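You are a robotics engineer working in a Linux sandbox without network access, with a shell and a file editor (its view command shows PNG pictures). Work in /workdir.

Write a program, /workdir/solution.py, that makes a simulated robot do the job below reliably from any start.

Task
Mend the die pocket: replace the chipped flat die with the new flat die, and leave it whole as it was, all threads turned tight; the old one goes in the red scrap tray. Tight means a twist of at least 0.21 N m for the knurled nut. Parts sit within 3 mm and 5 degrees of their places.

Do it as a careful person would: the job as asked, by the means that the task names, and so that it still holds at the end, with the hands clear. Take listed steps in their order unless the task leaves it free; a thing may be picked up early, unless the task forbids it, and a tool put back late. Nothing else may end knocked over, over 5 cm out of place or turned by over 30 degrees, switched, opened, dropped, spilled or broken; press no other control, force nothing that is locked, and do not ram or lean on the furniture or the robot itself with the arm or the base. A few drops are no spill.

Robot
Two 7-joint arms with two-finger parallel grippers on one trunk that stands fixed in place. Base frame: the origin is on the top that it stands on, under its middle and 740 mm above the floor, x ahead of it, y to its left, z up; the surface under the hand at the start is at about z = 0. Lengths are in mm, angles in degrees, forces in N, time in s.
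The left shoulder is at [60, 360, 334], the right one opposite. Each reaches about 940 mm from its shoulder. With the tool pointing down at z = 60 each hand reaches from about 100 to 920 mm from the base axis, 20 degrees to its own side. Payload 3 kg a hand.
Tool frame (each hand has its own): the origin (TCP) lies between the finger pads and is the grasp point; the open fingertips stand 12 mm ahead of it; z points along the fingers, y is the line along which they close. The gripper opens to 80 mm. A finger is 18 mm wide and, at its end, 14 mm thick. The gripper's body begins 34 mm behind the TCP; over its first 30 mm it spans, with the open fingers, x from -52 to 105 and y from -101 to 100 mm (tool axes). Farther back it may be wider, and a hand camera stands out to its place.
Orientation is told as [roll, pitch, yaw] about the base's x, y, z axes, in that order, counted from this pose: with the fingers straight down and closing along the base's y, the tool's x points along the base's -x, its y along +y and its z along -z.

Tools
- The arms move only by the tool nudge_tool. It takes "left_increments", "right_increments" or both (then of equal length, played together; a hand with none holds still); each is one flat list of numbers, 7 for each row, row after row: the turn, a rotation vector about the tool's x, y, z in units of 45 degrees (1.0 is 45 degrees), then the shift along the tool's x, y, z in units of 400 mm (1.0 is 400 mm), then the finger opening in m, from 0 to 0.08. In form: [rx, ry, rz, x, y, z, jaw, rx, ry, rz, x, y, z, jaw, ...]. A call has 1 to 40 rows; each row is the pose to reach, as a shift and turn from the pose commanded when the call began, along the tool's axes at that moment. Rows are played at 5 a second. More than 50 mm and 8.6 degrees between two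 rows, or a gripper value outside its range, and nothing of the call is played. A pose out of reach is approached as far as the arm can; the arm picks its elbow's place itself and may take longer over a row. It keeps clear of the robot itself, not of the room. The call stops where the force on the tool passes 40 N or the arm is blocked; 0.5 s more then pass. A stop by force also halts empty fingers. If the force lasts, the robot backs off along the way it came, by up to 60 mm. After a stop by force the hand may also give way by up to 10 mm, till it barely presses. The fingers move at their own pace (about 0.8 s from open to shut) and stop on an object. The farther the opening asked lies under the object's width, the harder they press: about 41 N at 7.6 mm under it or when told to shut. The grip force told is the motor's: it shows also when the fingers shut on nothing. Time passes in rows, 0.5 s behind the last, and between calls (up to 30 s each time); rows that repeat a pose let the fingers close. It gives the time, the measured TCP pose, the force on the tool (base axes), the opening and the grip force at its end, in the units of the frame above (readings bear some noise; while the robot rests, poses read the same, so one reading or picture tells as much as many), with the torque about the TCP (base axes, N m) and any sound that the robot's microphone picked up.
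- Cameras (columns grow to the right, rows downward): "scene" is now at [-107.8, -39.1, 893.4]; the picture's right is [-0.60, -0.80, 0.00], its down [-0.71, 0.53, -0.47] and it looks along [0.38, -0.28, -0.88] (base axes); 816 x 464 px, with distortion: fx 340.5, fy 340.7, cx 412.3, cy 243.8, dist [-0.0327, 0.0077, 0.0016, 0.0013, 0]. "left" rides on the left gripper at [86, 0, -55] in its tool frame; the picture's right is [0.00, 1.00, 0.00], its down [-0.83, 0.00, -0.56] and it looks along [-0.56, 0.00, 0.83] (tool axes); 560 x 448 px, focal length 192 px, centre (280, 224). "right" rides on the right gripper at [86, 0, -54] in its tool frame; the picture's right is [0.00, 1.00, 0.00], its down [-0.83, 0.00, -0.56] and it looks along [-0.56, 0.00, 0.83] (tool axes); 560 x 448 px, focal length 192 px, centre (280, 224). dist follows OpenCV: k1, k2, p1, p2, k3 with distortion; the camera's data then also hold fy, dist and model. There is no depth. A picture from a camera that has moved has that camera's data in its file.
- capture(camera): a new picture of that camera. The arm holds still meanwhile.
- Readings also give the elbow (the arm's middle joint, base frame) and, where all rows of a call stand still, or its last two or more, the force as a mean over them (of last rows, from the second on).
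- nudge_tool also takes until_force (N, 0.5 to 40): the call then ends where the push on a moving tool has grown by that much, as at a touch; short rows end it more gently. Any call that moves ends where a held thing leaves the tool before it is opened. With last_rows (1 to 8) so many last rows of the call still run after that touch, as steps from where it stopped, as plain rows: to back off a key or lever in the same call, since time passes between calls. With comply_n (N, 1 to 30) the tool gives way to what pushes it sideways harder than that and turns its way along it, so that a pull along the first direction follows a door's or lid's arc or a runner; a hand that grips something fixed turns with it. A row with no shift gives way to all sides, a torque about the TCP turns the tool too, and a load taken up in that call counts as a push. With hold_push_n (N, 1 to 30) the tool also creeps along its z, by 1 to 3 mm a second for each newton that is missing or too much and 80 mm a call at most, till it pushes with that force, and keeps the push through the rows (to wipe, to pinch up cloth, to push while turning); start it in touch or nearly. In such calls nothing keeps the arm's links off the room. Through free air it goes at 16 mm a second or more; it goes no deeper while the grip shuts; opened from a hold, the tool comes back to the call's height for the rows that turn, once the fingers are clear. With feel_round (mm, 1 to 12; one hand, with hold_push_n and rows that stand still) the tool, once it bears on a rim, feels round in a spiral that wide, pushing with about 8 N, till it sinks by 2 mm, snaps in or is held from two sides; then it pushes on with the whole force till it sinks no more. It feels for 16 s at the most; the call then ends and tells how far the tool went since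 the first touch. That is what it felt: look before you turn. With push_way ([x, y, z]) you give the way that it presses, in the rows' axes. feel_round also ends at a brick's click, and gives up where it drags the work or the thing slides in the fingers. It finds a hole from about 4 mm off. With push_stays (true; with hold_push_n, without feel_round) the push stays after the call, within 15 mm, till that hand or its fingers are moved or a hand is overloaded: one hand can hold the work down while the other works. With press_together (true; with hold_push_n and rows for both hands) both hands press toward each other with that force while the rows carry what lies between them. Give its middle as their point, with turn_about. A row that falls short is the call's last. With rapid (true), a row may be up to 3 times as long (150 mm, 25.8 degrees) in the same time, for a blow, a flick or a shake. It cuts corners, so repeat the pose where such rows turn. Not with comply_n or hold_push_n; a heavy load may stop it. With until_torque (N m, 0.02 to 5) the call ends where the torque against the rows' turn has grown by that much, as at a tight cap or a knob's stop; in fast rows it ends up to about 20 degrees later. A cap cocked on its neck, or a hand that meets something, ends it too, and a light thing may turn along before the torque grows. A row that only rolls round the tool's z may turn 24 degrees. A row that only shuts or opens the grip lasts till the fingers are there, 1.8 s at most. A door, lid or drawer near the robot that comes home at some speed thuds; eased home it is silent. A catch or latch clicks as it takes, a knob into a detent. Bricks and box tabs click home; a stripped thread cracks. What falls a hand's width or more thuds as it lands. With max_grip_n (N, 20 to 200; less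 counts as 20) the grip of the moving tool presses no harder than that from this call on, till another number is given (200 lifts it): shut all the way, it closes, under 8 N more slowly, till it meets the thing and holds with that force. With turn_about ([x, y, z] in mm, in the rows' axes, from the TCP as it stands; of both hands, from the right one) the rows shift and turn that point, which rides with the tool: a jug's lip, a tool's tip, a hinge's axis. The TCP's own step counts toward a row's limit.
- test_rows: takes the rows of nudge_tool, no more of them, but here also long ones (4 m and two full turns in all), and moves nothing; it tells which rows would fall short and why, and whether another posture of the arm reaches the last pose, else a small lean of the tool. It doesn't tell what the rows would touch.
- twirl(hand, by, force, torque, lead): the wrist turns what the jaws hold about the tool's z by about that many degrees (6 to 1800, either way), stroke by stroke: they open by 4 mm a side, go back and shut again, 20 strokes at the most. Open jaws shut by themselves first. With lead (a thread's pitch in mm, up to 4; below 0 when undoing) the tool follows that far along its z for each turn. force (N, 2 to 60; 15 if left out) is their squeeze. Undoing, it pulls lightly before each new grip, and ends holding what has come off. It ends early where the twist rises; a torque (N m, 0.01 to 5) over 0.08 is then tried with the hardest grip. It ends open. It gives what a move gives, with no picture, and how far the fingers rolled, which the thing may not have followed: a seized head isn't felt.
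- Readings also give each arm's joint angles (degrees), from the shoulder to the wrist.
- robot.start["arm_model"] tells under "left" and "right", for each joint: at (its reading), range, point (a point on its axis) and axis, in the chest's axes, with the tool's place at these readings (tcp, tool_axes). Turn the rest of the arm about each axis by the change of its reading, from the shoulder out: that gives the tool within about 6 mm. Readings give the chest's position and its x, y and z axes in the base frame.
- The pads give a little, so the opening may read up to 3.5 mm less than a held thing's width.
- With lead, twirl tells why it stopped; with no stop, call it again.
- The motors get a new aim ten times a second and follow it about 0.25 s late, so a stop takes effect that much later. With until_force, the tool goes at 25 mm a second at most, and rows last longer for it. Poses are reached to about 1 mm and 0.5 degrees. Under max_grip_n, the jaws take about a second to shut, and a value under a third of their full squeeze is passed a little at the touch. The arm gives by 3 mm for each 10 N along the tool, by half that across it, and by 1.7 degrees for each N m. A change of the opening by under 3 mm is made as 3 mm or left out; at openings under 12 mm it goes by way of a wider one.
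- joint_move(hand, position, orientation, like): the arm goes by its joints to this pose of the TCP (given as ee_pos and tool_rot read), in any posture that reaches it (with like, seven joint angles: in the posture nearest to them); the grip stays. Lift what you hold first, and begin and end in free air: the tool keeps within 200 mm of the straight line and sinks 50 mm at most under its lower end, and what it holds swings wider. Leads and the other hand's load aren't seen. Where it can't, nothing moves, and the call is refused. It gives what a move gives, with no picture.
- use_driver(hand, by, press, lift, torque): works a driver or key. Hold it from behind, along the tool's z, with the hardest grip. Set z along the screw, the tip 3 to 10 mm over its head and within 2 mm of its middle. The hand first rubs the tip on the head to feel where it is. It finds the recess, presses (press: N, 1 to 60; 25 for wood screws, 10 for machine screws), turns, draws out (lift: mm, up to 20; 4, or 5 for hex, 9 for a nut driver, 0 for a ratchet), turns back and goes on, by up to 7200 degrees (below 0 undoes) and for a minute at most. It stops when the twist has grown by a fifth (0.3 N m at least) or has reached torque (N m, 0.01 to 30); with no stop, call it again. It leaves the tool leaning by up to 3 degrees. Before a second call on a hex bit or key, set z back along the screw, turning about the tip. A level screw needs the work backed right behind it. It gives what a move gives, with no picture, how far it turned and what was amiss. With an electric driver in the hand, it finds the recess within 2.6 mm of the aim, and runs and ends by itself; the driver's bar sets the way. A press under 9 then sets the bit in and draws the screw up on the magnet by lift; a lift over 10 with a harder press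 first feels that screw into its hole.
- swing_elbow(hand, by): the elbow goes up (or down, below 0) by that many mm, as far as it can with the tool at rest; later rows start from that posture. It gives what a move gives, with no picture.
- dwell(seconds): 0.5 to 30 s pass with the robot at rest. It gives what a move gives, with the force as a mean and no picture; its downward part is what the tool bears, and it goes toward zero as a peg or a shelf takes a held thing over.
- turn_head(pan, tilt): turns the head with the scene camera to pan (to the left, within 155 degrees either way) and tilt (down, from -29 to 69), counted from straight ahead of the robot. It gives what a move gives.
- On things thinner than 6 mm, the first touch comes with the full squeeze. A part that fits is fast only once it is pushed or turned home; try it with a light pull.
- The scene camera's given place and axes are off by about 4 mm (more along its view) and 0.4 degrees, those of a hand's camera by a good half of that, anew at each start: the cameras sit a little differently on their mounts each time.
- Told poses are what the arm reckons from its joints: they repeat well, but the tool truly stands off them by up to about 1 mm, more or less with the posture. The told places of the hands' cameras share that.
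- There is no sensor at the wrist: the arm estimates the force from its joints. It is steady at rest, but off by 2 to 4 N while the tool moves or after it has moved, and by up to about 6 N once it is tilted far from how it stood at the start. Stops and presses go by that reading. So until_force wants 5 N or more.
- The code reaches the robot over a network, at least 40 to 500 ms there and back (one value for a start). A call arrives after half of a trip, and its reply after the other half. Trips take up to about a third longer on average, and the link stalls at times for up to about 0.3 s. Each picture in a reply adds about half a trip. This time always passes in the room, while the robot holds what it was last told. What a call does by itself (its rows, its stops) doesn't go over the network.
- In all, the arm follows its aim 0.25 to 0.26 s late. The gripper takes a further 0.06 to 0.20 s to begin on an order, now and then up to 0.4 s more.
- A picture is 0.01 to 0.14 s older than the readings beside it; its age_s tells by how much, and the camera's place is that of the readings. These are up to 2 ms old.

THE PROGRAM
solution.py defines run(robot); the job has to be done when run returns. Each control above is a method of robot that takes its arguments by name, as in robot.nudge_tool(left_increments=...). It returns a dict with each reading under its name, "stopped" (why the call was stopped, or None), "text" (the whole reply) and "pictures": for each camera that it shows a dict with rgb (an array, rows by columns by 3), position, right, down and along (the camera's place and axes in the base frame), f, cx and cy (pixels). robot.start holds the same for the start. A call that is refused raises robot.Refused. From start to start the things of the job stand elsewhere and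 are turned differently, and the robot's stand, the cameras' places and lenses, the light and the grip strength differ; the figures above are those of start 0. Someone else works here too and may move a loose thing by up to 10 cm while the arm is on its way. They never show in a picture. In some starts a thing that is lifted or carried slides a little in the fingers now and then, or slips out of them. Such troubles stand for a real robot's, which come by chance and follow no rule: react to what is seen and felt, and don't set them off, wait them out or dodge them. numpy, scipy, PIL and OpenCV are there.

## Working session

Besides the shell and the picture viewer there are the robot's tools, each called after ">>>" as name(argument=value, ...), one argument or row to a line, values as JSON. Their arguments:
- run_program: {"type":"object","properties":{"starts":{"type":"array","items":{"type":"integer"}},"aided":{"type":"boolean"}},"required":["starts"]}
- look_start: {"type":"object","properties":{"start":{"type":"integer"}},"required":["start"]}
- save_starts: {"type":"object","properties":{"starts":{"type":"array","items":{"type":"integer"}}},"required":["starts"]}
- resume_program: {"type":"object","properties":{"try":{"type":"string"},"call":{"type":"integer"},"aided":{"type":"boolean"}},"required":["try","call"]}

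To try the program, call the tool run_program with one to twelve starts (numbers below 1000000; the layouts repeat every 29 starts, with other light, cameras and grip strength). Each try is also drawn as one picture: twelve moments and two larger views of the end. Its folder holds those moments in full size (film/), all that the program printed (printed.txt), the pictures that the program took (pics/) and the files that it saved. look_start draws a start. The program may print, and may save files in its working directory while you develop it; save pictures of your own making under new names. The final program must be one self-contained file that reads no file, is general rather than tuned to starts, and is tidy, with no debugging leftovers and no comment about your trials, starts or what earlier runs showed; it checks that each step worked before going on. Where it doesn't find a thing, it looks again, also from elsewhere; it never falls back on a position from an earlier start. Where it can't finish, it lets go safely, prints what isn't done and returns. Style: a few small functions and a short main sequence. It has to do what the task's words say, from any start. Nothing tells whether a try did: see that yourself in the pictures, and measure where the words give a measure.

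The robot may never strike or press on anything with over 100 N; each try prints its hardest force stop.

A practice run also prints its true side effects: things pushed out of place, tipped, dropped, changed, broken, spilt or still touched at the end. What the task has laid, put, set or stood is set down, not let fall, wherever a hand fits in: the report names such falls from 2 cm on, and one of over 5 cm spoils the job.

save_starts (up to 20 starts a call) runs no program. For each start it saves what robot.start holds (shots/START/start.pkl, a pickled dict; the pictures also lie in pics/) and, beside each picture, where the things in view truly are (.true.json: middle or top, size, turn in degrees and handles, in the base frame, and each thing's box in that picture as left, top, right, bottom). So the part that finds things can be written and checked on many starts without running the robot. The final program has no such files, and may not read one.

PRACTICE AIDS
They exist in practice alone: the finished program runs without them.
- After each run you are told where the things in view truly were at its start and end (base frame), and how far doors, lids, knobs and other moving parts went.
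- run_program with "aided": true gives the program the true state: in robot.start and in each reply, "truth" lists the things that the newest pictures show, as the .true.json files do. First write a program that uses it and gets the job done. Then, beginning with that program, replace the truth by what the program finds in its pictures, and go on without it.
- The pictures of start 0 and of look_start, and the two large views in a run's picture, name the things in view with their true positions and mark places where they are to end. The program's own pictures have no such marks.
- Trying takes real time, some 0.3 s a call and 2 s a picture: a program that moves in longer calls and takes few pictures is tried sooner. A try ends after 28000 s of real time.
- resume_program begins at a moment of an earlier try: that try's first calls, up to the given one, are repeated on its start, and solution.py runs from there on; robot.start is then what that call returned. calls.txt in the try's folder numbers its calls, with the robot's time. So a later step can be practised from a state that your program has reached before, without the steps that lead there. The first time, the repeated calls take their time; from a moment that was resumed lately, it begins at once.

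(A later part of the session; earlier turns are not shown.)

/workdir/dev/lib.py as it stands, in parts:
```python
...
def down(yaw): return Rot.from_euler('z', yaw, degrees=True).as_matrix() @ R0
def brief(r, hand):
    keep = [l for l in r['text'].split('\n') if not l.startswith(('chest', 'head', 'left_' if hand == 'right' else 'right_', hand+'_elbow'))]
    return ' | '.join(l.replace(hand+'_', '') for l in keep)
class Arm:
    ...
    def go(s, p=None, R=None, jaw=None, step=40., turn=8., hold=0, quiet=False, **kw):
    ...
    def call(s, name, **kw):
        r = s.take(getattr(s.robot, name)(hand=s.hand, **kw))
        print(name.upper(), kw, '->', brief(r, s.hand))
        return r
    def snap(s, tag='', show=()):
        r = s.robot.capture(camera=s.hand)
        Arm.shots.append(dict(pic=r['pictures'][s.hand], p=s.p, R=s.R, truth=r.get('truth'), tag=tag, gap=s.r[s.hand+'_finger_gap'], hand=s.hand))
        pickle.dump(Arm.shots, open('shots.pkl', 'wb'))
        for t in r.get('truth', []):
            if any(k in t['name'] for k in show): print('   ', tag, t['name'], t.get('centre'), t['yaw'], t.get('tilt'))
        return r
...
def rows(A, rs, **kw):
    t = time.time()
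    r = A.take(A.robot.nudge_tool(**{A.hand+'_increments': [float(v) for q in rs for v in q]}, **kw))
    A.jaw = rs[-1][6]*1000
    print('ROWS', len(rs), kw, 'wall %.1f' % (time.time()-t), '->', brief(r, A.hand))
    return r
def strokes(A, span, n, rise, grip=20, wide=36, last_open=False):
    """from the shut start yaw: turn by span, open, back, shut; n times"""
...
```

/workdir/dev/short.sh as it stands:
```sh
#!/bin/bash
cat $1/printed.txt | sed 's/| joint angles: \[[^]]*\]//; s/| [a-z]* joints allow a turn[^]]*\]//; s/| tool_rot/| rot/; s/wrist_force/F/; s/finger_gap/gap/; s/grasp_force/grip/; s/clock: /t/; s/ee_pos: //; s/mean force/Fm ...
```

View /workdir/dev/m0.png

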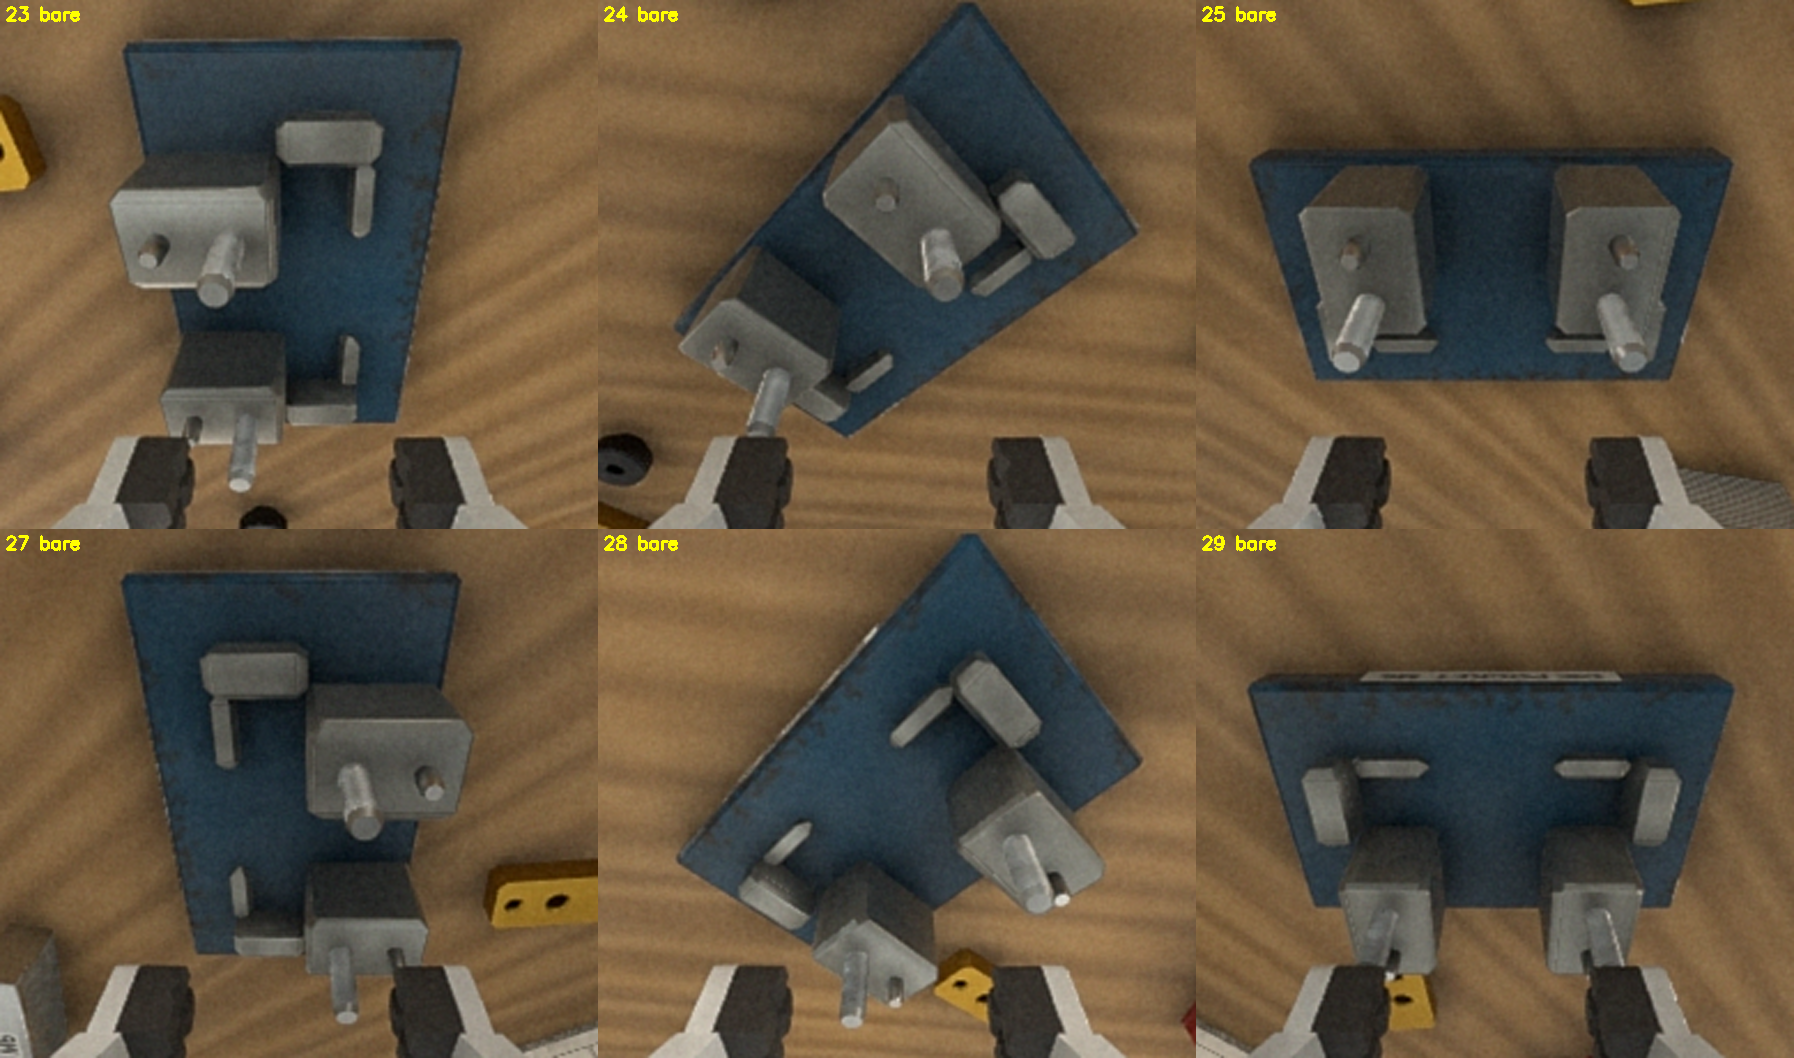

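View /workdir/dev/m1.png

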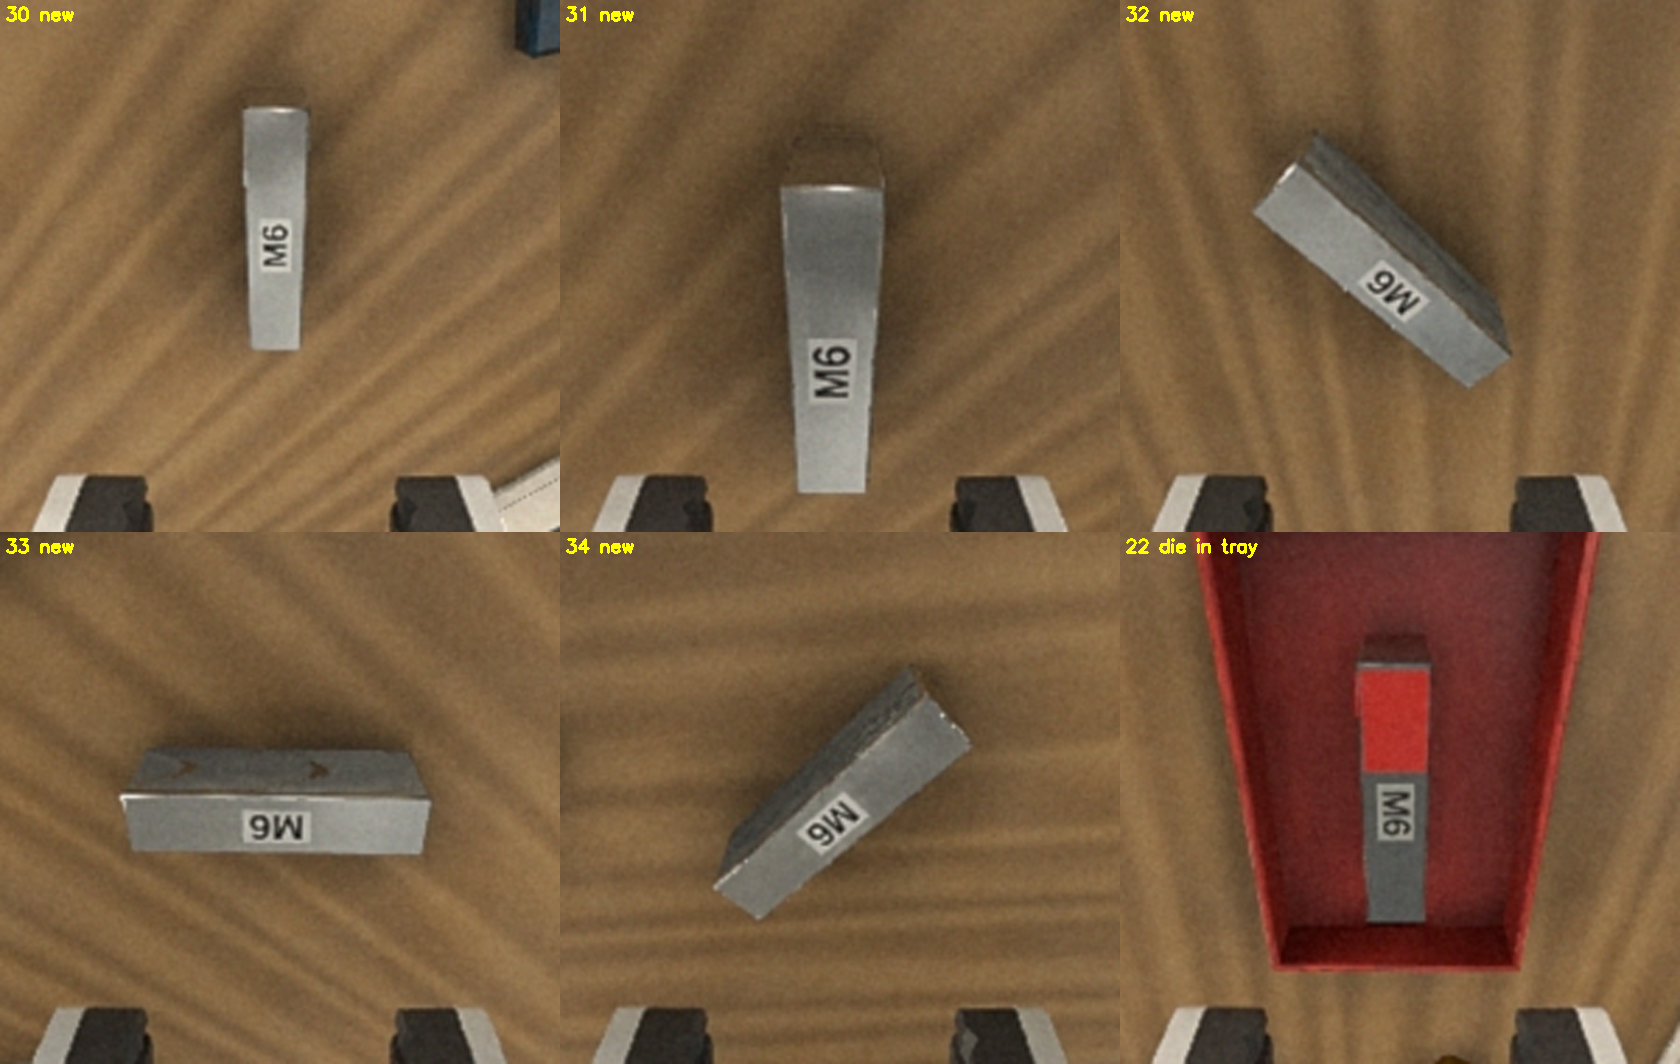

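```bash
cd /workdir; cat > solution.py <<'EOF'
import sys; sys.path.insert(0, '/workdir/dev')
from lib import *
def run(robot):
    L = Arm(robot, 'left')
    yaw = -40; c = np.array([318.6, -126, 0]); ex = np.array([np.cos(np.radians(yaw)), np.sin(np.radians(yaw)), 0]); ey = np.cross([0, 0, 1], ex); Z = np.array([0, 0, 1.])
    L.go([320, -303, 120], down(129-180), jaw=45)
    L.go([320, -303, 30], down(129-180), hold=1, step=25)
    L.go(jaw=0, hold=1); L.snap('new shut', ['flat'])
    L.go([320, -303, 110], hold=1); L.snap('new up', ['flat'])
    p = c-6.3*ey
    L.go(p+110*Z, down(-130)); L.go(p+110*Z, down(-220), hold=1); L.snap('new over', ['flat'])
    L.go(p+85*Z, down(-220), hold=1); L.snap('new over', ['flat'])
    L.go(p+40*Z, down(-220), step=3, until_force=8); L.snap('new in', ['flat'])
    L.go(jaw=40, hold=1); L.go(p+100*Z); L.snap('new in', ['flat', 'clamp', 'pocket'])
    for (x, y, cy), sx in (((130, 30, -40), -33), ((424, -71, -35), 33)):
        L.go([x, y, 100], down(cy-90), jaw=45); L.snap('clamp', ['clamp'])
        L.go([x, y, 13.5], down(cy-90), hold=1, step=25)
        L.go(jaw=0, hold=1); L.snap('clamp shut', ['clamp'])
        L.go([x, y, 100])
        p = c+sx*ex+16.5*ey
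        L.go(p+100*Z, down(yaw-90), hold=1)
        L.go(p+92*Z, down(yaw-90), hold=1); L.snap('clamp over', ['clamp'])
        L.go(p+58*Z, down(yaw-90), step=3, until_force=8); L.snap('clamp in', ['clamp'])
        L.go(jaw=40, hold=1); L.go(p+100*Z); L.snap('clamp in', ['clamp'])
    x, y = 200, 60
    L.go([x, y, 100], down(-170), jaw=45)
    L.go([x, y, 14], down(-170), hold=1, step=25)
    L.go(jaw=0, hold=1); L.snap('nut shut', ['nut'])
    L.go([x, y, 100])
    p = c-33*ex+15.6*ey
    L.go(p+100*Z, down(-100)); L.go(p+93*Z, down(-10), hold=1); L.snap('nut over', ['nut'])
    L.go(p+78*Z, down(-10), step=2, until_force=6); L.snap('nut on', ['nut', 'pocket'])
    for i in range(6):
        strokes(L, 180, 2, -0.625, grip=0, wide=38)
        L.snap('tw', ['nut', 'pocket'])
EOF
```

```text
(no output)
```

>>> resume_program(
  try="runs/008_start2",
  call=86,
  aided=true,
)

```text
start 2: the program ran to its end; ended at 351 s after 66 calls; force stops 0; side effects: none; picture: runs/009_start2/film.png
truly, at the start (base frame, mm): die pocket middle [318.0, -126.0, 37.0], turned -40.0 degrees; flat die middle [320.0, -303.0, 17.0], turned 129.0 degrees; die clamp middle [304.0, -92.0, 56.0], turned -40.0 degrees; die clamp middle [355.0, -134.0, 56.0], turned -40.0 degrees; knurled nut middle [303.0, -93.0, 70.0], turned -40.0 degrees; knurled nut middle [354.0, -135.0, 70.0], turned -40.0 degrees; chipped flat die middle [315.0, -131.0, 33.0], turned -40.0 degrees; red scrap tray top [400.0, 130.0, 4.0], turned -90.0 degrees; leaflet middle [631.0, -172.0, 133.0], turned -94.0 degrees; scrap tray middle [400.0, 130.0, 15.0], turned -90.0 degrees; job card middle [660.0, 320.0, 0.0], turned -103.0 degrees
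truly, at the end (base frame, mm): die pocket middle [319.0, -126.0, 37.0], turned -40.0 degrees; flat die middle [224.0, -215.0, 10.0], turned -65.0 degrees; die clamp middle [339.0, -49.0, 6.0], turned -40.0 degrees; die clamp middle [355.0, -135.0, 56.0], turned -37.0 degrees; knurled nut middle [293.0, -99.0, 64.0], turned -49.0 degrees; knurled nut middle [201.0, 0.0, 8.0], turned 7.0 degrees; chipped flat die middle [315.0, -131.0, 33.0], turned -40.0 degrees; red scrap tray top [400.0, 130.0, 4.0], turned -90.0 degrees; scrap tray middle [400.0, 130.0, 15.0], turned -90.0 degrees; leaflet middle [631.0, -172.0, 133.0], turned -94.0 degrees

ROWS 40 {} wall 2.6 -> clock: 306.6 | ee_pos: [301.0, -95.2, 97.8] | tool_rot: [-1.7, -0.8, -10.6] | wrist_force: [1.5, -0.2, 2.9] | mean force: [1.25, -0.25, 2.64] | moment: [0.09, 0.15, -0.03] | finger_gap: 0.0 | grasp_force: 27.8 | joint angles: [42.0, 19.1, 18.5, 135.3, -12.8, 25.3, 60.4] | left joints allow a turn about the tool's z of: [300.0, -110.0]
    tw die pocket [319.0, -126.0, 37.0] -40.0 0
    tw knurled nut [293.0, -99.0, 64.0] -49.0 90
    tw knurled nut [201.0, 0.0, 8.0] 7.0 0
ROWS 40 {} wall 2.6 -> clock: 317.7 | ee_pos: [300.8, -95.5, 97.0] | tool_rot: [-1.7, -0.7, -10.7] | wrist_force: [0.5, -0.2, 0.8] | mean force: [0.65, -0.23, 1.12] | moment: [0.05, 0.01, -0.06] | finger_gap: 0.0 | grasp_force: 28.3 | joint angles: [42.4, 19.2, 18.2, 135.3, -12.6, 25.1, 60.2] | left joints allow a turn about the tool's z of: [300.0, -110.0]
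    tw die pocket [319.0, -126.0, 37.0] -40.0 0
    tw knurled nut [293.0, -99.0, 64.0] -49.0 90
    tw knurled nut [201.0, 0.0, 8.0] 7.0 0
ROWS 40 {} wall 2.5 -> clock: 328.6 | ee_pos: [301.1, -95.6, 96.0] | tool_rot: [-1.5, -0.8, -10.6] | wrist_force: [0.3, -0.9, 2.4] | mean force: [0.49, -0.76, 2.19] | moment: [0.24, 0.02, 0.03] | finger_gap: 0.0 | grasp_force: 27.7 | joint angles: [42.6, 19.3, 17.9, 135.2, -12.9, 25.2, 60.6] | left joints allow a turn about the tool's z of: [300.0, -110.0]
    tw die pocket [319.0, -126.0, 37.0] -40.0 0
    tw knurled nut [293.0, -99.0, 64.0] -49.0 90
    tw knurled nut [201.0, 0.0, 8.0] 7.0 0
ROWS 40 {} wall 2.7 -> clock: 339.9 | ee_pos: [300.6, -95.7, 94.3] | tool_rot: [-1.7, -0.9, -10.9] | wrist_force: [1.3, -0.5, 1.9] | mean force: [1.26, -0.41, 1.79] | moment: [0.03, 0.15, 0.02] | finger_gap: 0.0 | grasp_force: 28.3 | joint angles: [43.0, 19.5, 17.6, 135.3, -12.8, 24.7, 60.2] | left joints allow a turn about the tool's z of: [300.0, -110.0]
    tw die pocket [319.0, -126.0, 37.0] -40.0 0
    tw knurled nut [293.0, -99.0, 64.0] -49.0 90
    tw knurled nut [201.0, 0.0, 8.0] 7.0 0
ROWS 40 {} wall 2.8 -> clock: 351.0 | ee_pos: [300.8, -95.8, 93.5] | tool_rot: [-1.7, -0.8, -10.9] | wrist_force: [0.2, -1.3, 1.4] | mean force: [0.32, -1.41, 1.76] | moment: [0.21, -0.06, -0.12] | finger_gap: 0.0 | grasp_force: 28.0 | joint angles: [43.6, 19.6, 17.0, 135.2, -12.4, 24.6, 59.9] | left joints allow a turn about the tool's z of: [300.0, -110.0]
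    tw die pocket [319.0, -126.0, 37.0] -40.0 0
    tw knurled nut [293.0, -99.0, 64.0] -49.0 90
    tw knurled nut [201.0, 0.0, 8.0] 7.0 0
```

```bash
cd /workdir; dev/short.sh runs/009* 200 | sed 's/| rot: [^|]*//' ; tail -3 runs/009*/calls.txt; head -3 runs/009*/calls.txt
```

```text
GO [ 320 -303  120] {} -> t228.7 | [320.0, -303.0, 120.2] | F: [1.7, 0.1, 1.8] | moment: [0.05, 0.17, 0.05] | gap: 44.8 | grip: 0.1  
GO [ 320 -303   30] {} -> t230.3 | [320.6, -303.3, 30.0] | F: [0.2, -0.5, 2.3] | moment: [0.1, 0.04, 0.0] | gap: 44.8 | grip: 0.0  
GO [ 320.6 -303.3   30. ] {} -> t231.7 | [320.5, -303.2, 30.0] | F: [2.8, -0.5, 0.9] | Fm: [2.12, -0.91, 1.72] | moment: [0.16, 0.3, 0.01] | gap: 19.9 | grip: 36.0  
    new shut flat die [320.0, -303.0, 17.0] 129.0 0
    new shut chipped flat die [315.0, -131.0, 33.0] -40.0 0
GO [ 320 -303  110] {} -> t233.2 | [320.0, -303.3, 110.2] | F: [0.7, -0.9, -3.2] | moment: [0.14, -0.01, -0.01] | gap: 19.9 | grip: 35.5  
    new up flat die [319.0, -303.0, 97.0] 129.0 0
    new up chipped flat die [315.0, -131.0, 33.0] -40.0 0
GO [ 314.6 -130.8  110. ] {} -> t235.9 | [315.7, -130.7, 111.1] | F: [1.9, -0.6, -3.7] | moment: [0.09, 0.23, -0.02] | gap: 19.9 | grip: 36.2  
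GO [ 314.6 -130.8  110. ] {} -> t239.1 | [314.0, -130.8, 109.4] | F: [0.9, 0.0, -3.4] | moment: [0.07, 0.06, 0.01] | gap: 19.9 | grip: 35.9  
    new over flat die [315.0, -132.0, 97.0] -40.0 0
    new over chipped flat die [315.0, -131.0, 33.0] -40.0 0
GO [ 314.6 -130.8   85. ] {} -> t240.1 | [315.0, -132.7, 90.5] | F: [-0.1, 0.4, 11.0] | moment: [0.04, -0.18, -0.02] | gap: 19.9 | grip: 35.4  
    new over flat die [316.0, -133.0, 78.0] -40.0 3
    new over chipped flat die [315.0, -131.0, 33.0] -40.0 0
GO [ 314.6 -130.8   40. ] {'until_force': 8} -> t241.4 | [314.5, -131.9, 90.4] | F: [1.7, -0.7, 0.3] | moment: [0.2, 0.08, 0.03] | gap: 19.9 | grip: 36.1   | stopped in row 2 
    new in flat die [315.0, -133.0, 78.0] -40.0 3
    new in chipped flat die [315.0, -131.0, 33.0] -40.0 0
GO [ 314.5 -131.9   90.4] {} -> t242.7 | [314.8, -131.1, 90.5] | F: [0.7, 0.3, 2.3] | Fm: [0.9, 0.19, 1.91] | moment: [0.01, 0.09, 0.01] | gap: 39.9 | grip: 0.0  
GO [ 314.6 -130.8  100. ] {} -> t243.4 | [314.8, -130.5, 100.1] | F: [-0.6, -1.0, 0.0] | moment: [0.13, -0.06, 0.0] | gap: 39.9 | grip: 0.1  
    new in die pocket [319.0, -126.0, 37.0] -40.0 0
    new in flat die [312.0, -131.0, 75.0] -41.0 11
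    new in die clamp [130.0, 30.0, 6.0] -40.0 0
    new in die clamp [355.0, -134.0, 56.0] -40.0 0
    new in chipped flat die [315.0, -131.0, 33.0] -40.0 0
GO [130  30 100] {} -> t246.6 | [130.6, 30.2, 99.1] | F: [0.9, -1.5, 1.7] | moment: [0.12, -0.02, -0.01] | gap: 44.8 | grip: 0.1  
    clamp die clamp [130.0, 30.0, 6.0] -40.0 0
    clamp die clamp [355.0, -134.0, 56.0] -40.0 0
GO [130.   30.   13.5] {} -> t248.3 | [130.7, 30.2, 13.7] | F: [0.7, -1.4, 2.7] | moment: [0.15, 0.05, 0.02] | gap: 44.8 | grip: 0.1  
GO [130.7  30.2  13.7] {} -> t249.6 | [130.2, 30.5, 13.4] | F: [-0.2, 0.5, 2.6] | Fm: [0.13, 0.1, 2.23] | moment: [0.07, -0.04, 0.01] | gap: 25.6 | grip: 36.2  
    clamp shut die clamp [130.0, 31.0, 6.0] -40.0 0
    clamp shut die clamp [355.0, -134.0, 56.0] -40.0 0
GO [130  30 100] {} -> t251.0 | [129.6, 30.5, 99.9] | F: [1.8, 0.0, 0.3] | moment: [0.08, 0.21, -0.06] | gap: 25.6 | grip: 36.0  
GO [303.9 -92.1 100. ] {} -> t253.0 | [305.0, -93.3, 102.4] | F: [-0.9, 1.0, 5.6] | moment: [-0.18, 0.15, -0.12] | gap: 25.6 | grip: 35.2  
GO [303.9 -92.1  92. ] {} -> t254.0 | [305.2, -92.2, 96.3] | F: [-2.4, 3.3, 17.9] | moment: [-0.34, 0.04, -0.01] | gap: 25.6 | grip: 36.0  
    clamp over die clamp [305.0, -93.0, 90.0] -40.0 18
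    clamp over die clamp [355.0, -134.0, 56.0] -40.0 0
GO [303.9 -92.1  58. ] {'until_force': 8} -> t255.4 | [305.0, -92.1, 93.8] | F: [2.3, -0.9, 2.3] | moment: [0.2, 0.04, -0.03] | gap: 25.6 | grip: 36.2   | stopped in row 3 (l
    clamp in die clamp [305.0, -92.0, 88.0] -40.0 25
    clamp in die clamp [355.0, -135.0, 56.0] -40.0 0
GO [305.  -92.1  93.8] {} -> t256.7 | [303.2, -91.6, 93.6] | F: [2.5, -1.7, 0.8] | Fm: [2.51, -1.44, 1.15] | moment: [0.18, 0.15, -0.05] | gap: 39.7 | grip: 0.1  
GO [303.9 -92.1 100. ] {} -> t257.5 | [303.8, -92.3, 100.9] | F: [2.3, -0.8, 0.2] | moment: [0.1, 0.22, -0.05] | gap: 39.7 | grip: 0.0  
    clamp in die clamp [339.0, -49.0, 6.0] -40.0 0
    clamp in die clamp [355.0, -135.0, 56.0] -40.0 0
GO [424 -71 100] {} -> t259.0 | [424.5, -70.7, 98.6] | F: [0.2, -0.3, 1.2] | moment: [0.11, -0.03, -0.07] | gap: 44.6 | grip: 0.0  
    clamp die clamp [339.0, -49.0, 6.0] -40.0 0
    clamp die clamp [355.0, -135.0, 56.0] -40.0 0
GO [424.  -71.   13.5] {} -> t260.7 | [423.5, -71.4, 13.4] | F: [0.4, -1.0, 2.2] | moment: [0.12, -0.01, 0.01] | gap: 44.6 | grip: 0.0  
GO [423.5 -71.4  13.4] {} -> t262.1 | [423.5, -71.3, 13.4] | F: [0.5, -1.1, 0.1] | Fm: [0.47, -0.88, 0.62] | moment: [0.2, 0.07, 0.01] | gap: 0.0 | grip: 28.1  
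    clamp shut die clamp [339.0, -49.0, 6.0] -40.0 0
    clamp shut die clamp [355.0, -135.0, 56.0] -40.0 0
GO [424 -71 100] {} -> t263.4 | [423.4, -70.7, 100.4] | F: [1.4, -1.5, 1.1] | moment: [0.11, 0.12, 0.01] | gap: 0.0 | grip: 28.2  
GO [ 354.5 -134.6  100. ] {} -> t264.8 | [355.1, -135.6, 99.2] | F: [1.1, 0.0, 1.3] | moment: [0.09, 0.12, 0.05] | gap: 0.0 | grip: 28.0  
GO [ 354.5 -134.6   92. ] {} -> t265.8 | [354.5, -134.2, 92.6] | F: [0.8, -0.7, 2.4] | moment: [0.15, 0.04, 0.01] | gap: 0.0 | grip: 28.0  
    clamp over die clamp [339.0, -49.0, 6.0] -40.0 0
    clamp over die clamp [355.0, -135.0, 56.0] -40.0 0
GO [ 354.5 -134.6   58. ] {'until_force': 8} -> t267.6 | [354.7, -134.1, 86.5] | F: [1.8, -1.3, 3.2] | moment: [0.15, 0.22, 0.02] | gap: 0.0 | grip: 27.9   | stopped in row 
    clamp in die clamp [339.0, -49.0, 6.0] -40.0 0
    clamp in die clamp [355.0, -135.0, 56.0] -40.0 0
GO [ 354.7 -134.1   86.5] {} -> t269.4 | [354.7, -134.1, 86.4] | F: [1.6, -1.4, 2.5] | Fm: [1.61, -1.44, 2.58] | moment: [0.16, 0.19, 0.02] | gap: 40.1 | grip: 0.1  
GO [ 354.5 -134.6  100. ] {} -> t270.2 | [354.4, -134.7, 99.8] | F: [0.9, -1.1, 0.9] | moment: [0.2, 0.04, -0.07] | gap: 40.1 | grip: 0.1  
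    clamp in die clamp [339.0, -49.0, 6.0] -40.0 0
    clamp in die clamp [355.0, -135.0, 56.0] -40.0 0
GO [200  60 100] {} -> t272.5 | [199.9, 59.9, 99.8] | F: [2.7, -0.4, 2.1] | moment: [0.1, 0.28, 0.04] | gap: 45.0 | grip: 0.0  
GO [200  60  14] {} -> t274.2 | [199.6, 60.2, 14.3] | F: [1.1, 0.0, 2.6] | moment: [0.03, 0.06, -0.04] | gap: 45.0 | grip: 0.1  
GO [199.6  60.2  14.3] {} -> t275.6 | [200.1, 60.4, 14.1] | F: [0.9, -0.2, 2.5] | Fm: [0.82, -0.38, 2.54] | moment: [0.09, 0.08, 0.0] | gap: 27.4 | grip: 36.6  
    nut shut knurled nut [200.0, 60.0, 8.0] 6.0 0
    nut shut knurled nut [201.0, 0.0, 8.0] 7.0 0
GO [200  60 100] {} -> t277.3 | [198.6, 59.6, 100.0] | F: [0.4, -0.1, 1.0] | moment: [0.05, 0.06, -0.04] | gap: 27.2 | grip: 36.0  
GO [303.3 -92.8 100. ] {} -> t279.7 | [303.3, -93.5, 100.3] | F: [1.0, -0.1, 0.7] | moment: [0.1, 0.04, 0.06] | gap: 27.2 | grip: 36.3  
GO [303.3 -92.8  93. ] {} -> t283.0 | [300.7, -95.1, 100.4] | F: [-7.5, 2.1, 19.7] | moment: [-0.32, 0.18, -0.27] | gap: 27.2 | grip: 36.0  
    nut over knurled nut [301.0, -95.0, 95.0] 165.0 1
    nut over knurled nut [201.0, 0.0, 8.0] 7.0 0
GO [303.3 -92.8  78. ] {'until_force': 6} -> t284.3 | [300.6, -95.5, 100.6] | F: [0.1, 1.0, 4.0] | moment: [-0.08, 0.04, -0.06] | gap: 27.2 | grip: 35.8   | stopped in row 3
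    nut on die pocket [319.0, -126.0, 37.0] -40.0 0
    nut on knurled nut [300.0, -96.0, 95.0] 165.0 1
    nut on knurled nut [201.0, 0.0, 8.0] 7.0 0
ROWS 40 {} wall 3.7 -> t295.4 | [300.9, -95.4, 99.5] | F: [0.8, -0.5, 0.9] | Fm: [1.08, -0.69, 1.04] | moment: [0.04, 0.0, -0.02] | gap: 0.0 | grip: 28.2  
    tw die pocket [319.0, -126.0, 37.0] -40.0 0
    tw knurled nut [293.0, -99.0, 64.0] -49.0 90
    tw knurled nut [201.0, 0.0, 8.0] 7.0 0
ROWS 40 {} wall 2.6 -> t306.6 | [301.0, -95.2, 97.8] | F: [1.5, -0.2, 2.9] | Fm: [1.25, -0.25, 2.64] | moment: [0.09, 0.15, -0.03] | gap: 0.0 | grip: 27.8  
    tw die pocket [319.0, -126.0, 37.0] -40.0 0
    tw knurled nut [293.0, -99.0, 64.0] -49.0 90
    tw knurled nut [201.0, 0.0, 8.0] 7.0 0
ROWS 40 {} wall 2.6 -> t317.7 | [300.8, -95.5, 97.0] | F: [0.5, -0.2, 0.8] | Fm: [0.65, -0.23, 1.12] | moment: [0.05, 0.01, -0.06] | gap: 0.0 | grip: 28.3  
    tw die pocket [319.0, -126.0, 37.0] -40.0 0
    tw knurled nut [293.0, -99.0, 64.0] -49.0 90
    tw knurled nut [201.0, 0.0, 8.0] 7.0 0
ROWS 40 {} wall 2.5 -> t328.6 | [301.1, -95.6, 96.0] | F: [0.3, -0.9, 2.4] | Fm: [0.49, -0.76, 2.19] | moment: [0.24, 0.02, 0.03] | gap: 0.0 | grip: 27.7  
    tw die pocket [319.0, -126.0, 37.0] -40.0 0
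    tw knurled nut [293.0, -99.0, 64.0] -49.0 90
    tw knurled nut [201.0, 0.0, 8.0] 7.0 0
ROWS 40 {} wall 2.7 -> t339.9 | [300.6, -95.7, 94.3] | F: [1.3, -0.5, 1.9] | Fm: [1.26, -0.41, 1.79] | moment: [0.03, 0.15, 0.02] | gap: 0.0 | grip: 28.3  
    tw die pocket [319.0, -126.0, 37.0] -40.0 0
    tw knurled nut [293.0, -99.0, 64.0] -49.0 90
    tw knurled nut [201.0, 0.0, 8.0] 7.0 0
ROWS 40 {} wall 2.8 -> t351.0 | [300.8, -95.8, 93.5] | F: [0.2, -1.3, 1.4] | Fm: [0.32, -1.41, 1.76] | moment: [0.21, -0.06, -0.12] | gap: 0.0 | grip: 28.0  
    tw die pocket [319.0, -126.0, 37.0] -40.0 0
    tw knurled nut [293.0, -99.0, 64.0] -49.0 90
    tw knurled nut [201.0, 0.0, 8.0] 7.0 0
150 340.0 s capture
151 351.0 s nudge_tool
152 351.1 s capture
1 1.0 s nudge_tool
2 3.4 s nudge_tool
3 4.4 s nudge_tool
```

```bash
cd /workdir; tail -2 runs/008*/calls.txt
```

```text
149 296.5 s nudge_tool
150 296.6 s capture
```

>>> resume_program(
  try="runs/008_start2",
  call=150,
  aided=true,
)

```text
start 2: the program ran to its end; ended at 424 s after 66 calls; force stops 0; side effects: dp nut0 is still touched; picture: runs/010_start2/film.png
truly, at the start (base frame, mm): die pocket middle [318.0, -126.0, 37.0], turned -40.0 degrees; flat die middle [320.0, -303.0, 17.0], turned 129.0 degrees; die clamp middle [304.0, -92.0, 56.0], turned -40.0 degrees; die clamp middle [355.0, -134.0, 56.0], turned -40.0 degrees; knurled nut middle [303.0, -93.0, 70.0], turned -40.0 degrees; knurled nut middle [354.0, -135.0, 70.0], turned -40.0 degrees; chipped flat die middle [315.0, -131.0, 33.0], turned -40.0 degrees; red scrap tray top [400.0, 130.0, 4.0], turned -90.0 degrees; leaflet middle [631.0, -172.0, 133.0], turned -94.0 degrees; scrap tray middle [400.0, 130.0, 15.0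], turned -90.0 degrees; job card middle [660.0, 320.0, 0.0], turned -103.0 degrees
truly, at the end (base frame, mm): die pocket middle [318.0, -126.0, 37.0], turned -40.0 degrees; flat die middle [315.0, -130.0, 33.0], turned -40.0 degrees; die clamp middle [304.0, -91.0, 56.0], turned -40.0 degrees; die clamp middle [130.0, -49.0, 6.0], turned -40.0 degrees; knurled nut middle [303.0, -92.0, 70.0], turned 159.0 degrees; knurled nut middle [201.0, 0.0, 8.0], turned 7.0 degrees; chipped flat die middle [401.0, 128.0, 21.0], turned -90.0 degrees; red scrap tray top [400.0, 130.0, 4.0], turned -90.0 degrees; scrap tray middle [400.0, 130.0, 15.0], turned -90.0 degrees; leaflet middle [631.0, -172.0, 133.0], turned -94.0 degrees
ed nut [201.0, 0.0, 8.0] 7.0 0
ROWS 40 {} wall 4.4 -> clock: 381.8 | ee_pos: [304.1, -92.5, 81.1] | tool_rot: [0.2, 0.0, -9.7] | wrist_force: [4.9, -1.2, 1.7] | mean force: [3.5, -0.91, 1.75] | moment: [0.05, 0.01, -0.03] | finger_gap: 27.2 | grasp_force: 35.3 | joint angles: [58.7, 20.7, 2.7, 134.2, -2.4, 25.4, 53.7] | left joints allow a turn about the tool's z of: [300.0, -100.0]
    tw die pocket [319.0, -126.0, 37.0] -40.0 0
    tw knurled nut [304.0, -92.0, 75.0] 164.0 0
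    tw knurled nut [201.0, 0.0, 8.0] 7.0 0
ROWS 40 {} wall 4.4 -> clock: 391.9 | ee_pos: [303.1, -92.1, 79.9] | tool_rot: [-0.1, 0.0, -9.8] | wrist_force: [1.3, -1.0, 1.5] | mean force: [1.39, -0.9, 1.58] | moment: [0.1, 0.05, -0.07] | finger_gap: 27.2 | grasp_force: 36.1 | joint angles: [58.9, 20.7, 2.6, 134.4, -2.0, 24.8, 53.4] | left joints allow a turn about the tool's z of: [300.0, -100.0]
    tw die pocket [318.0, -126.0, 37.0] -40.0 0
    tw knurled nut [303.0, -92.0, 74.0] 162.0 0
    tw knurled nut [201.0, 0.0, 8.0] 7.0 0
ROWS 40 {} wall 4.4 -> clock: 402.5 | ee_pos: [303.3, -92.2, 79.1] | tool_rot: [-0.1, -0.2, -9.7] | wrist_force: [1.1, 0.4, 1.4] | mean force: [0.89, -0.36, 1.56] | moment: [0.1, 0.0, 0.01] | finger_gap: 27.0 | grasp_force: 35.9 | joint angles: [59.3, 20.8, 2.2, 134.5, -2.1, 24.6, 53.6] | left joints allow a turn about the tool's z of: [300.0, -100.0]
    tw die pocket [318.0, -126.0, 37.0] -40.0 0
    tw knurled nut [303.0, -92.0, 72.0] 161.0 0
    tw knurled nut [201.0, 0.0, 8.0] 7.0 0
ROWS 40 {} wall 5.4 -> clock: 413.2 | ee_pos: [303.4, -92.3, 77.7] | tool_rot: [0.0, 0.2, -9.9] | wrist_force: [1.5, -0.1, 2.4] | mean force: [1.58, -0.37, 2.42] | moment: [0.08, 0.12, -0.01] | finger_gap: 27.0 | grasp_force: 36.4 | joint angles: [58.0, 21.1, 3.4, 134.2, -2.6, 24.8, 53.5] | left joints allow a turn about the tool's z of: [300.0, -100.0]
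    tw die pocket [318.0, -126.0, 37.0] -40.0 0
    tw knurled nut [303.0, -92.0, 71.0] 160.0 0
    tw knurled nut [201.0, 0.0, 8.0] 7.0 0
ROWS 40 {} wall 5.4 -> clock: 423.7 | ee_pos: [303.4, -92.2, 76.5] | tool_rot: [0.2, 0.2, -9.4] | wrist_force: [1.2, 1.3, 2.6] | mean force: [1.05, -0.25, 2.33] | moment: [0.14, 0.03, 0.07] | finger_gap: 26.8 | grasp_force: 36.2 | joint angles: [58.5, 21.3, 2.9, 134.1, -2.4, 25.0, 54.0] | left joints allow a turn about the tool's z of: [300.0, -100.0]
    tw die pocket [318.0, -126.0, 37.0] -40.0 0
    tw knurled nut [303.0, -92.0, 70.0] 159.0 0
    tw knurled nut [201.0, 0.0, 8.0] 7.0 0
```

```bash
cd /workdir; dev/short.sh runs/010* 200 | sed 's/| rot: [^|]*//' | grep -v "chipped\|201.0, 0.0"; tail -1 runs/010*/calls.txt
```

```text
GO [ 320 -303  120] {} -> t300.6 | [319.9, -302.8, 120.4] | F: [1.4, -1.1, 2.7] | moment: [0.05, 0.06, -0.02] | gap: 44.8 | grip: 0.1  
GO [ 320 -303   30] {} -> t302.2 | [320.6, -303.0, 29.3] | F: [1.4, -0.5, 1.5] | moment: [0.13, 0.12, 0.03] | gap: 44.8 | grip: 0.0  
GO [ 320.6 -303.    29.3] {} -> t303.6 | [320.4, -302.9, 29.4] | F: [1.1, -1.0, 2.3] | Fm: [1.44, -0.37, 1.65] | moment: [0.1, 0.04, 0.05] | gap: 19.9 | grip: 35.6  
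    new shut flat die [320.0, -303.0, 17.0] 129.0 0
GO [ 320 -303  110] {} -> t305.1 | [320.1, -302.6, 110.2] | F: [0.4, 0.8, -3.3] | moment: [-0.04, -0.12, 0.03] | gap: 19.9 | grip: 36.3  
    new up flat die [320.0, -302.0, 98.0] 129.0 0
GO [ 314.6 -130.8  110. ] {} -> t307.8 | [314.6, -131.6, 109.2] | F: [2.1, -0.6, -2.9] | moment: [0.18, 0.19, 0.01] | gap: 19.9 | grip: 36.2  
GO [ 314.6 -130.8  110. ] {} -> t311.0 | [314.6, -130.5, 110.5] | F: [-0.9, -0.7, -3.6] | moment: [0.14, -0.09, -0.06] | gap: 19.9 | grip: 36.0  
    new over flat die [315.0, -131.0, 98.0] -40.0 0
GO [ 314.6 -130.8   85. ] {} -> t312.1 | [314.2, -130.7, 84.9] | F: [1.2, 0.1, -3.1] | moment: [0.08, 0.15, -0.06] | gap: 19.9 | grip: 36.7  
    new over flat die [315.0, -131.0, 73.0] -40.0 0
GO [ 314.6 -130.8   40. ] {'until_force': 8} -> t315.8 | [314.6, -130.8, 45.3] | F: [1.5, -0.7, -0.3] | moment: [0.1, 0.22, 0.03] | gap: 19.9 | grip: 36.2   | stopped in row 
    new in flat die [315.0, -131.0, 33.0] -40.0 0
GO [ 314.6 -130.8   45.3] {} -> t317.3 | [314.8, -131.1, 45.6] | F: [1.1, -0.2, 2.4] | Fm: [1.26, -0.28, 1.92] | moment: [0.07, 0.17, 0.02] | gap: 39.9 | grip: 0.0  
GO [ 314.6 -130.8  100. ] {} -> t318.3 | [314.8, -130.0, 99.1] | F: [1.7, -0.5, 1.0] | moment: [0.13, 0.09, -0.03] | gap: 39.9 | grip: 0.1  
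    new in die pocket [319.0, -126.0, 37.0] -40.0 0
    new in flat die [315.0, -131.0, 33.0] -40.0 0
    new in die clamp [130.0, 30.0, 6.0] -40.0 0
    new in die clamp [130.0, -49.0, 6.0] -40.0 0
GO [130  30 100] {} -> t321.4 | [131.2, 30.4, 100.1] | F: [1.4, -0.8, 2.2] | moment: [0.18, 0.0, -0.03] | gap: 44.8 | grip: 0.1  
    clamp die clamp [130.0, 30.0, 6.0] -40.0 0
    clamp die clamp [130.0, -49.0, 6.0] -40.0 0
GO [130.   30.   13.5] {} -> t323.1 | [129.2, 29.5, 13.7] | F: [0.4, -1.4, 2.5] | moment: [0.14, 0.03, 0.13] | gap: 44.8 | grip: 0.0  
GO [129.2  29.5  13.7] {} -> t324.5 | [129.1, 29.5, 13.7] | F: [0.0, -0.3, 3.2] | Fm: [0.12, -0.51, 3.01] | moment: [0.04, 0.02, 0.07] | gap: 25.5 | grip: 35.8  
    clamp shut die clamp [130.0, 31.0, 6.0] -40.0 0
    clamp shut die clamp [130.0, -49.0, 6.0] -40.0 0
GO [130  30 100] {} -> t325.8 | [130.0, 30.9, 99.9] | F: [0.7, -0.3, 0.1] | moment: [0.04, 0.06, -0.04] | gap: 25.5 | grip: 36.4  
GO [303.9 -92.1 100. ] {} -> t328.0 | [303.6, -93.4, 100.3] | F: [0.5, -0.2, 0.2] | moment: [0.17, -0.02, -0.03] | gap: 25.5 | grip: 36.4  
GO [303.9 -92.1  92. ] {} -> t329.0 | [303.9, -91.9, 91.9] | F: [-0.6, -0.4, 2.3] | moment: [0.01, -0.13, 0.07] | gap: 25.5 | grip: 36.1  
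    clamp over die clamp [305.0, -91.0, 84.0] -40.0 0
    clamp over die clamp [130.0, -49.0, 6.0] -40.0 0
GO [303.9 -92.1  58. ] {'until_force': 8} -> t332.2 | [303.9, -92.8, 63.8] | F: [1.5, -0.9, 3.2] | moment: [0.07, 0.19, 0.05] | gap: 25.5 | grip: 36.5   | stopped in row 12 
    clamp in die clamp [304.0, -92.0, 56.0] -40.0 0
    clamp in die clamp [130.0, -49.0, 6.0] -40.0 0
GO [303.9 -92.8  63.8] {} -> t333.6 | [303.9, -92.8, 63.7] | F: [1.6, -0.5, 2.9] | Fm: [1.63, -0.57, 2.95] | moment: [0.08, 0.17, 0.04] | gap: 40.5 | grip: 0.0  
GO [303.9 -92.1 100. ] {} -> t334.4 | [303.4, -91.6, 99.7] | F: [0.4, -0.2, 1.1] | moment: [0.09, 0.01, -0.04] | gap: 40.5 | grip: 0.1  
    clamp in die clamp [304.0, -92.0, 56.0] -40.0 0
    clamp in die clamp [130.0, -49.0, 6.0] -40.0 0
GO [424 -71 100] {} -> t335.8 | [424.8, -70.6, 100.1] | F: [0.3, -0.9, 1.2] | moment: [0.13, 0.04, 0.06] | gap: 44.5 | grip: 0.1  
    clamp die clamp [304.0, -92.0, 56.0] -40.0 0
    clamp die clamp [130.0, -49.0, 6.0] -40.0 0
GO [424.  -71.   13.5] {} -> t337.5 | [424.0, -71.1, 13.6] | F: [0.8, 0.2, 2.7] | moment: [-0.04, 0.08, 0.07] | gap: 44.5 | grip: 0.0  
GO [424.  -71.1  13.6] {} -> t338.9 | [424.0, -71.1, 13.4] | F: [0.7, 0.4, 2.7] | Fm: [0.67, 0.39, 2.76] | moment: [-0.05, 0.07, 0.07] | gap: 0.0 | grip: 25.6  
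    clamp shut die clamp [304.0, -92.0, 56.0] -40.0 0
    clamp shut die clamp [130.0, -49.0, 6.0] -40.0 0
GO [424 -71 100] {} -> t340.2 | [423.8, -71.0, 99.9] | F: [1.1, 0.2, 1.0] | moment: [0.02, -0.02, 0.05] | gap: 0.0 | grip: 25.8  
GO [ 354.5 -134.6  100. ] {} -> t341.6 | [354.3, -134.4, 99.6] | F: [3.5, -0.4, 1.4] | moment: [0.14, 0.34, 0.01] | gap: 0.0 | grip: 26.1  
GO [ 354.5 -134.6   92. ] {} -> t342.6 | [354.7, -134.7, 92.6] | F: [1.6, 0.5, 3.1] | moment: [-0.02, 0.16, 0.07] | gap: 0.0 | grip: 25.5  
    clamp over die clamp [304.0, -92.0, 56.0] -40.0 0
    clamp over die clamp [130.0, -49.0, 6.0] -40.0 0
GO [ 354.5 -134.6   58. ] {'until_force': 8} -> t344.1 | [354.6, -135.0, 86.6] | F: [0.8, 0.4, 2.8] | moment: [0.01, -0.01, 0.05] | gap: 0.0 | grip: 26.5   | stopped in row 4
    clamp in die clamp [304.0, -92.0, 56.0] -40.0 0
    clamp in die clamp [130.0, -49.0, 6.0] -40.0 0
GO [ 354.6 -135.    86.6] {} -> t345.6 | [354.6, -135.0, 86.5] | F: [1.5, -0.5, 3.0] | Fm: [1.37, -0.29, 2.99] | moment: [0.14, 0.13, -0.01] | gap: 40.1 | grip: 0.0  
GO [ 354.5 -134.6  100. ] {} -> t346.4 | [354.4, -134.1, 99.7] | F: [1.2, -0.1, 2.0] | moment: [0.07, 0.03, -0.02] | gap: 40.1 | grip: 0.1  
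    clamp in die clamp [304.0, -92.0, 56.0] -40.0 0
    clamp in die clamp [130.0, -49.0, 6.0] -40.0 0
GO [200  60 100] {} -> t348.7 | [200.6, 60.8, 99.6] | F: [0.7, -0.4, 2.4] | moment: [0.11, -0.07, -0.03] | gap: 45.0 | grip: 0.1  
GO [200  60  14] {} -> t350.2 | [200.2, 60.0, 13.9] | F: [3.0, -1.1, 2.6] | moment: [0.18, 0.22, -0.06] | gap: 45.0 | grip: 0.1  
GO [200.2  60.   13.9] {} -> t351.8 | [200.3, 60.0, 13.9] | F: [2.9, -1.1, 2.6] | Fm: [2.99, -1.12, 2.58] | moment: [0.18, 0.22, -0.06] | gap: 27.4 | grip: 36.0  
    nut shut knurled nut [200.0, 60.0, 8.0] 6.0 0
GO [200  60 100] {} -> t353.2 | [199.5, 60.2, 100.0] | F: [0.5, -0.2, 0.7] | moment: [0.06, 0.17, -0.07] | gap: 27.4 | grip: 36.1  
GO [303.3 -92.8 100. ] {} -> t355.6 | [303.3, -93.8, 100.2] | F: [0.8, 1.2, 1.1] | moment: [-0.09, 0.07, 0.06] | gap: 27.4 | grip: 35.7  
GO [303.3 -92.8  93. ] {} -> t358.8 | [303.0, -92.1, 92.6] | F: [0.7, -1.4, 0.9] | moment: [0.2, 0.07, -0.06] | gap: 27.4 | grip: 35.5  
    nut over knurled nut [303.0, -92.0, 87.0] 165.0 1
GO [303.3 -92.8  78. ] {'until_force': 6} -> t360.9 | [303.2, -92.4, 83.7] | F: [1.0, -0.5, 2.8] | moment: [0.11, 0.14, 0.12] | gap: 27.2 | grip: 35.5   | stopped in row 7 (lef
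    nut on die pocket [319.0, -126.0, 37.0] -40.0 0
    nut on knurled nut [304.0, -93.0, 77.0] 166.0 0
ROWS 40 {} wall 4.5 -> t371.3 | [303.8, -92.5, 82.5] | F: [0.4, 1.1, 2.0] | Fm: [0.49, 0.25, 1.97] | moment: [0.04, -0.07, 0.02] | gap: 27.2 | grip: 36.5  
    tw die pocket [319.0, -126.0, 37.0] -40.0 0
    tw knurled nut [304.0, -92.0, 76.0] 165.0 0
ROWS 40 {} wall 4.4 -> t381.8 | [304.1, -92.5, 81.1] | F: [4.9, -1.2, 1.7] | Fm: [3.5, -0.91, 1.75] | moment: [0.05, 0.01, -0.03] | gap: 27.2 | grip: 35.3  
    tw die pocket [319.0, -126.0, 37.0] -40.0 0
    tw knurled nut [304.0, -92.0, 75.0] 164.0 0
ROWS 40 {} wall 4.4 -> t391.9 | [303.1, -92.1, 79.9] | F: [1.3, -1.0, 1.5] | Fm: [1.39, -0.9, 1.58] | moment: [0.1, 0.05, -0.07] | gap: 27.2 | grip: 36.1  
    tw die pocket [318.0, -126.0, 37.0] -40.0 0
    tw knurled nut [303.0, -92.0, 74.0] 162.0 0
ROWS 40 {} wall 4.4 -> t402.5 | [303.3, -92.2, 79.1] | F: [1.1, 0.4, 1.4] | Fm: [0.89, -0.36, 1.56] | moment: [0.1, 0.0, 0.01] | gap: 27.0 | grip: 35.9  
    tw die pocket [318.0, -126.0, 37.0] -40.0 0
    tw knurled nut [303.0, -92.0, 72.0] 161.0 0
ROWS 40 {} wall 5.4 -> t413.2 | [303.4, -92.3, 77.7] | F: [1.5, -0.1, 2.4] | Fm: [1.58, -0.37, 2.42] | moment: [0.08, 0.12, -0.01] | gap: 27.0 | grip: 36.4  
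    tw die pocket [318.0, -126.0, 37.0] -40.0 0
    tw knurled nut [303.0, -92.0, 71.0] 160.0 0
ROWS 40 {} wall 5.4 -> t423.7 | [303.4, -92.2, 76.5] | F: [1.2, 1.3, 2.6] | Fm: [1.05, -0.25, 2.33] | moment: [0.14, 0.03, 0.07] | gap: 26.8 | grip: 36.2  
    tw die pocket [318.0, -126.0, 37.0] -40.0 0
    tw knurled nut [303.0, -92.0, 70.0] 159.0 0
216 423.8 s capture
```

```bash
cd /workdir; cat > solution.py <<'EOF'
import sys; sys.path.insert(0, '/workdir/dev')
from lib import *
def run(robot):
    L = Arm(robot, 'left')
    L.go(jaw=40, hold=1); L.go(R=down(-100), hold=1); L.go(jaw=0, hold=1)
    for k in range(4):
        for i in range(12):
            r = rows(L, [[0, 0, 5*(j+1)/45, 0, 0, 0, 0] for j in range(2)]+[[0, 0, 10/45, 0, 0, 0, 0]]*2)
            if abs(r['left_moment'][2]) > .15: L.snap('t', ['nut', 'pocket'])
            if abs(r['left_moment'][2]) > .5: break
        else:
            L.go(jaw=40, hold=1); L.go(R=down(-100), hold=1); L.go(jaw=0, hold=1); L.snap('t', ['nut', 'pocket'])
            if k < 1: continue
        break
    L.call('dwell', seconds=2) if False else None
    r = robot.dwell(seconds=2); print(brief(r, 'left'))
    L.go(jaw=40, hold=2)
    L.snap('t', ['nut', 'pocket'])
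EOF
```

```text
(no output)
```

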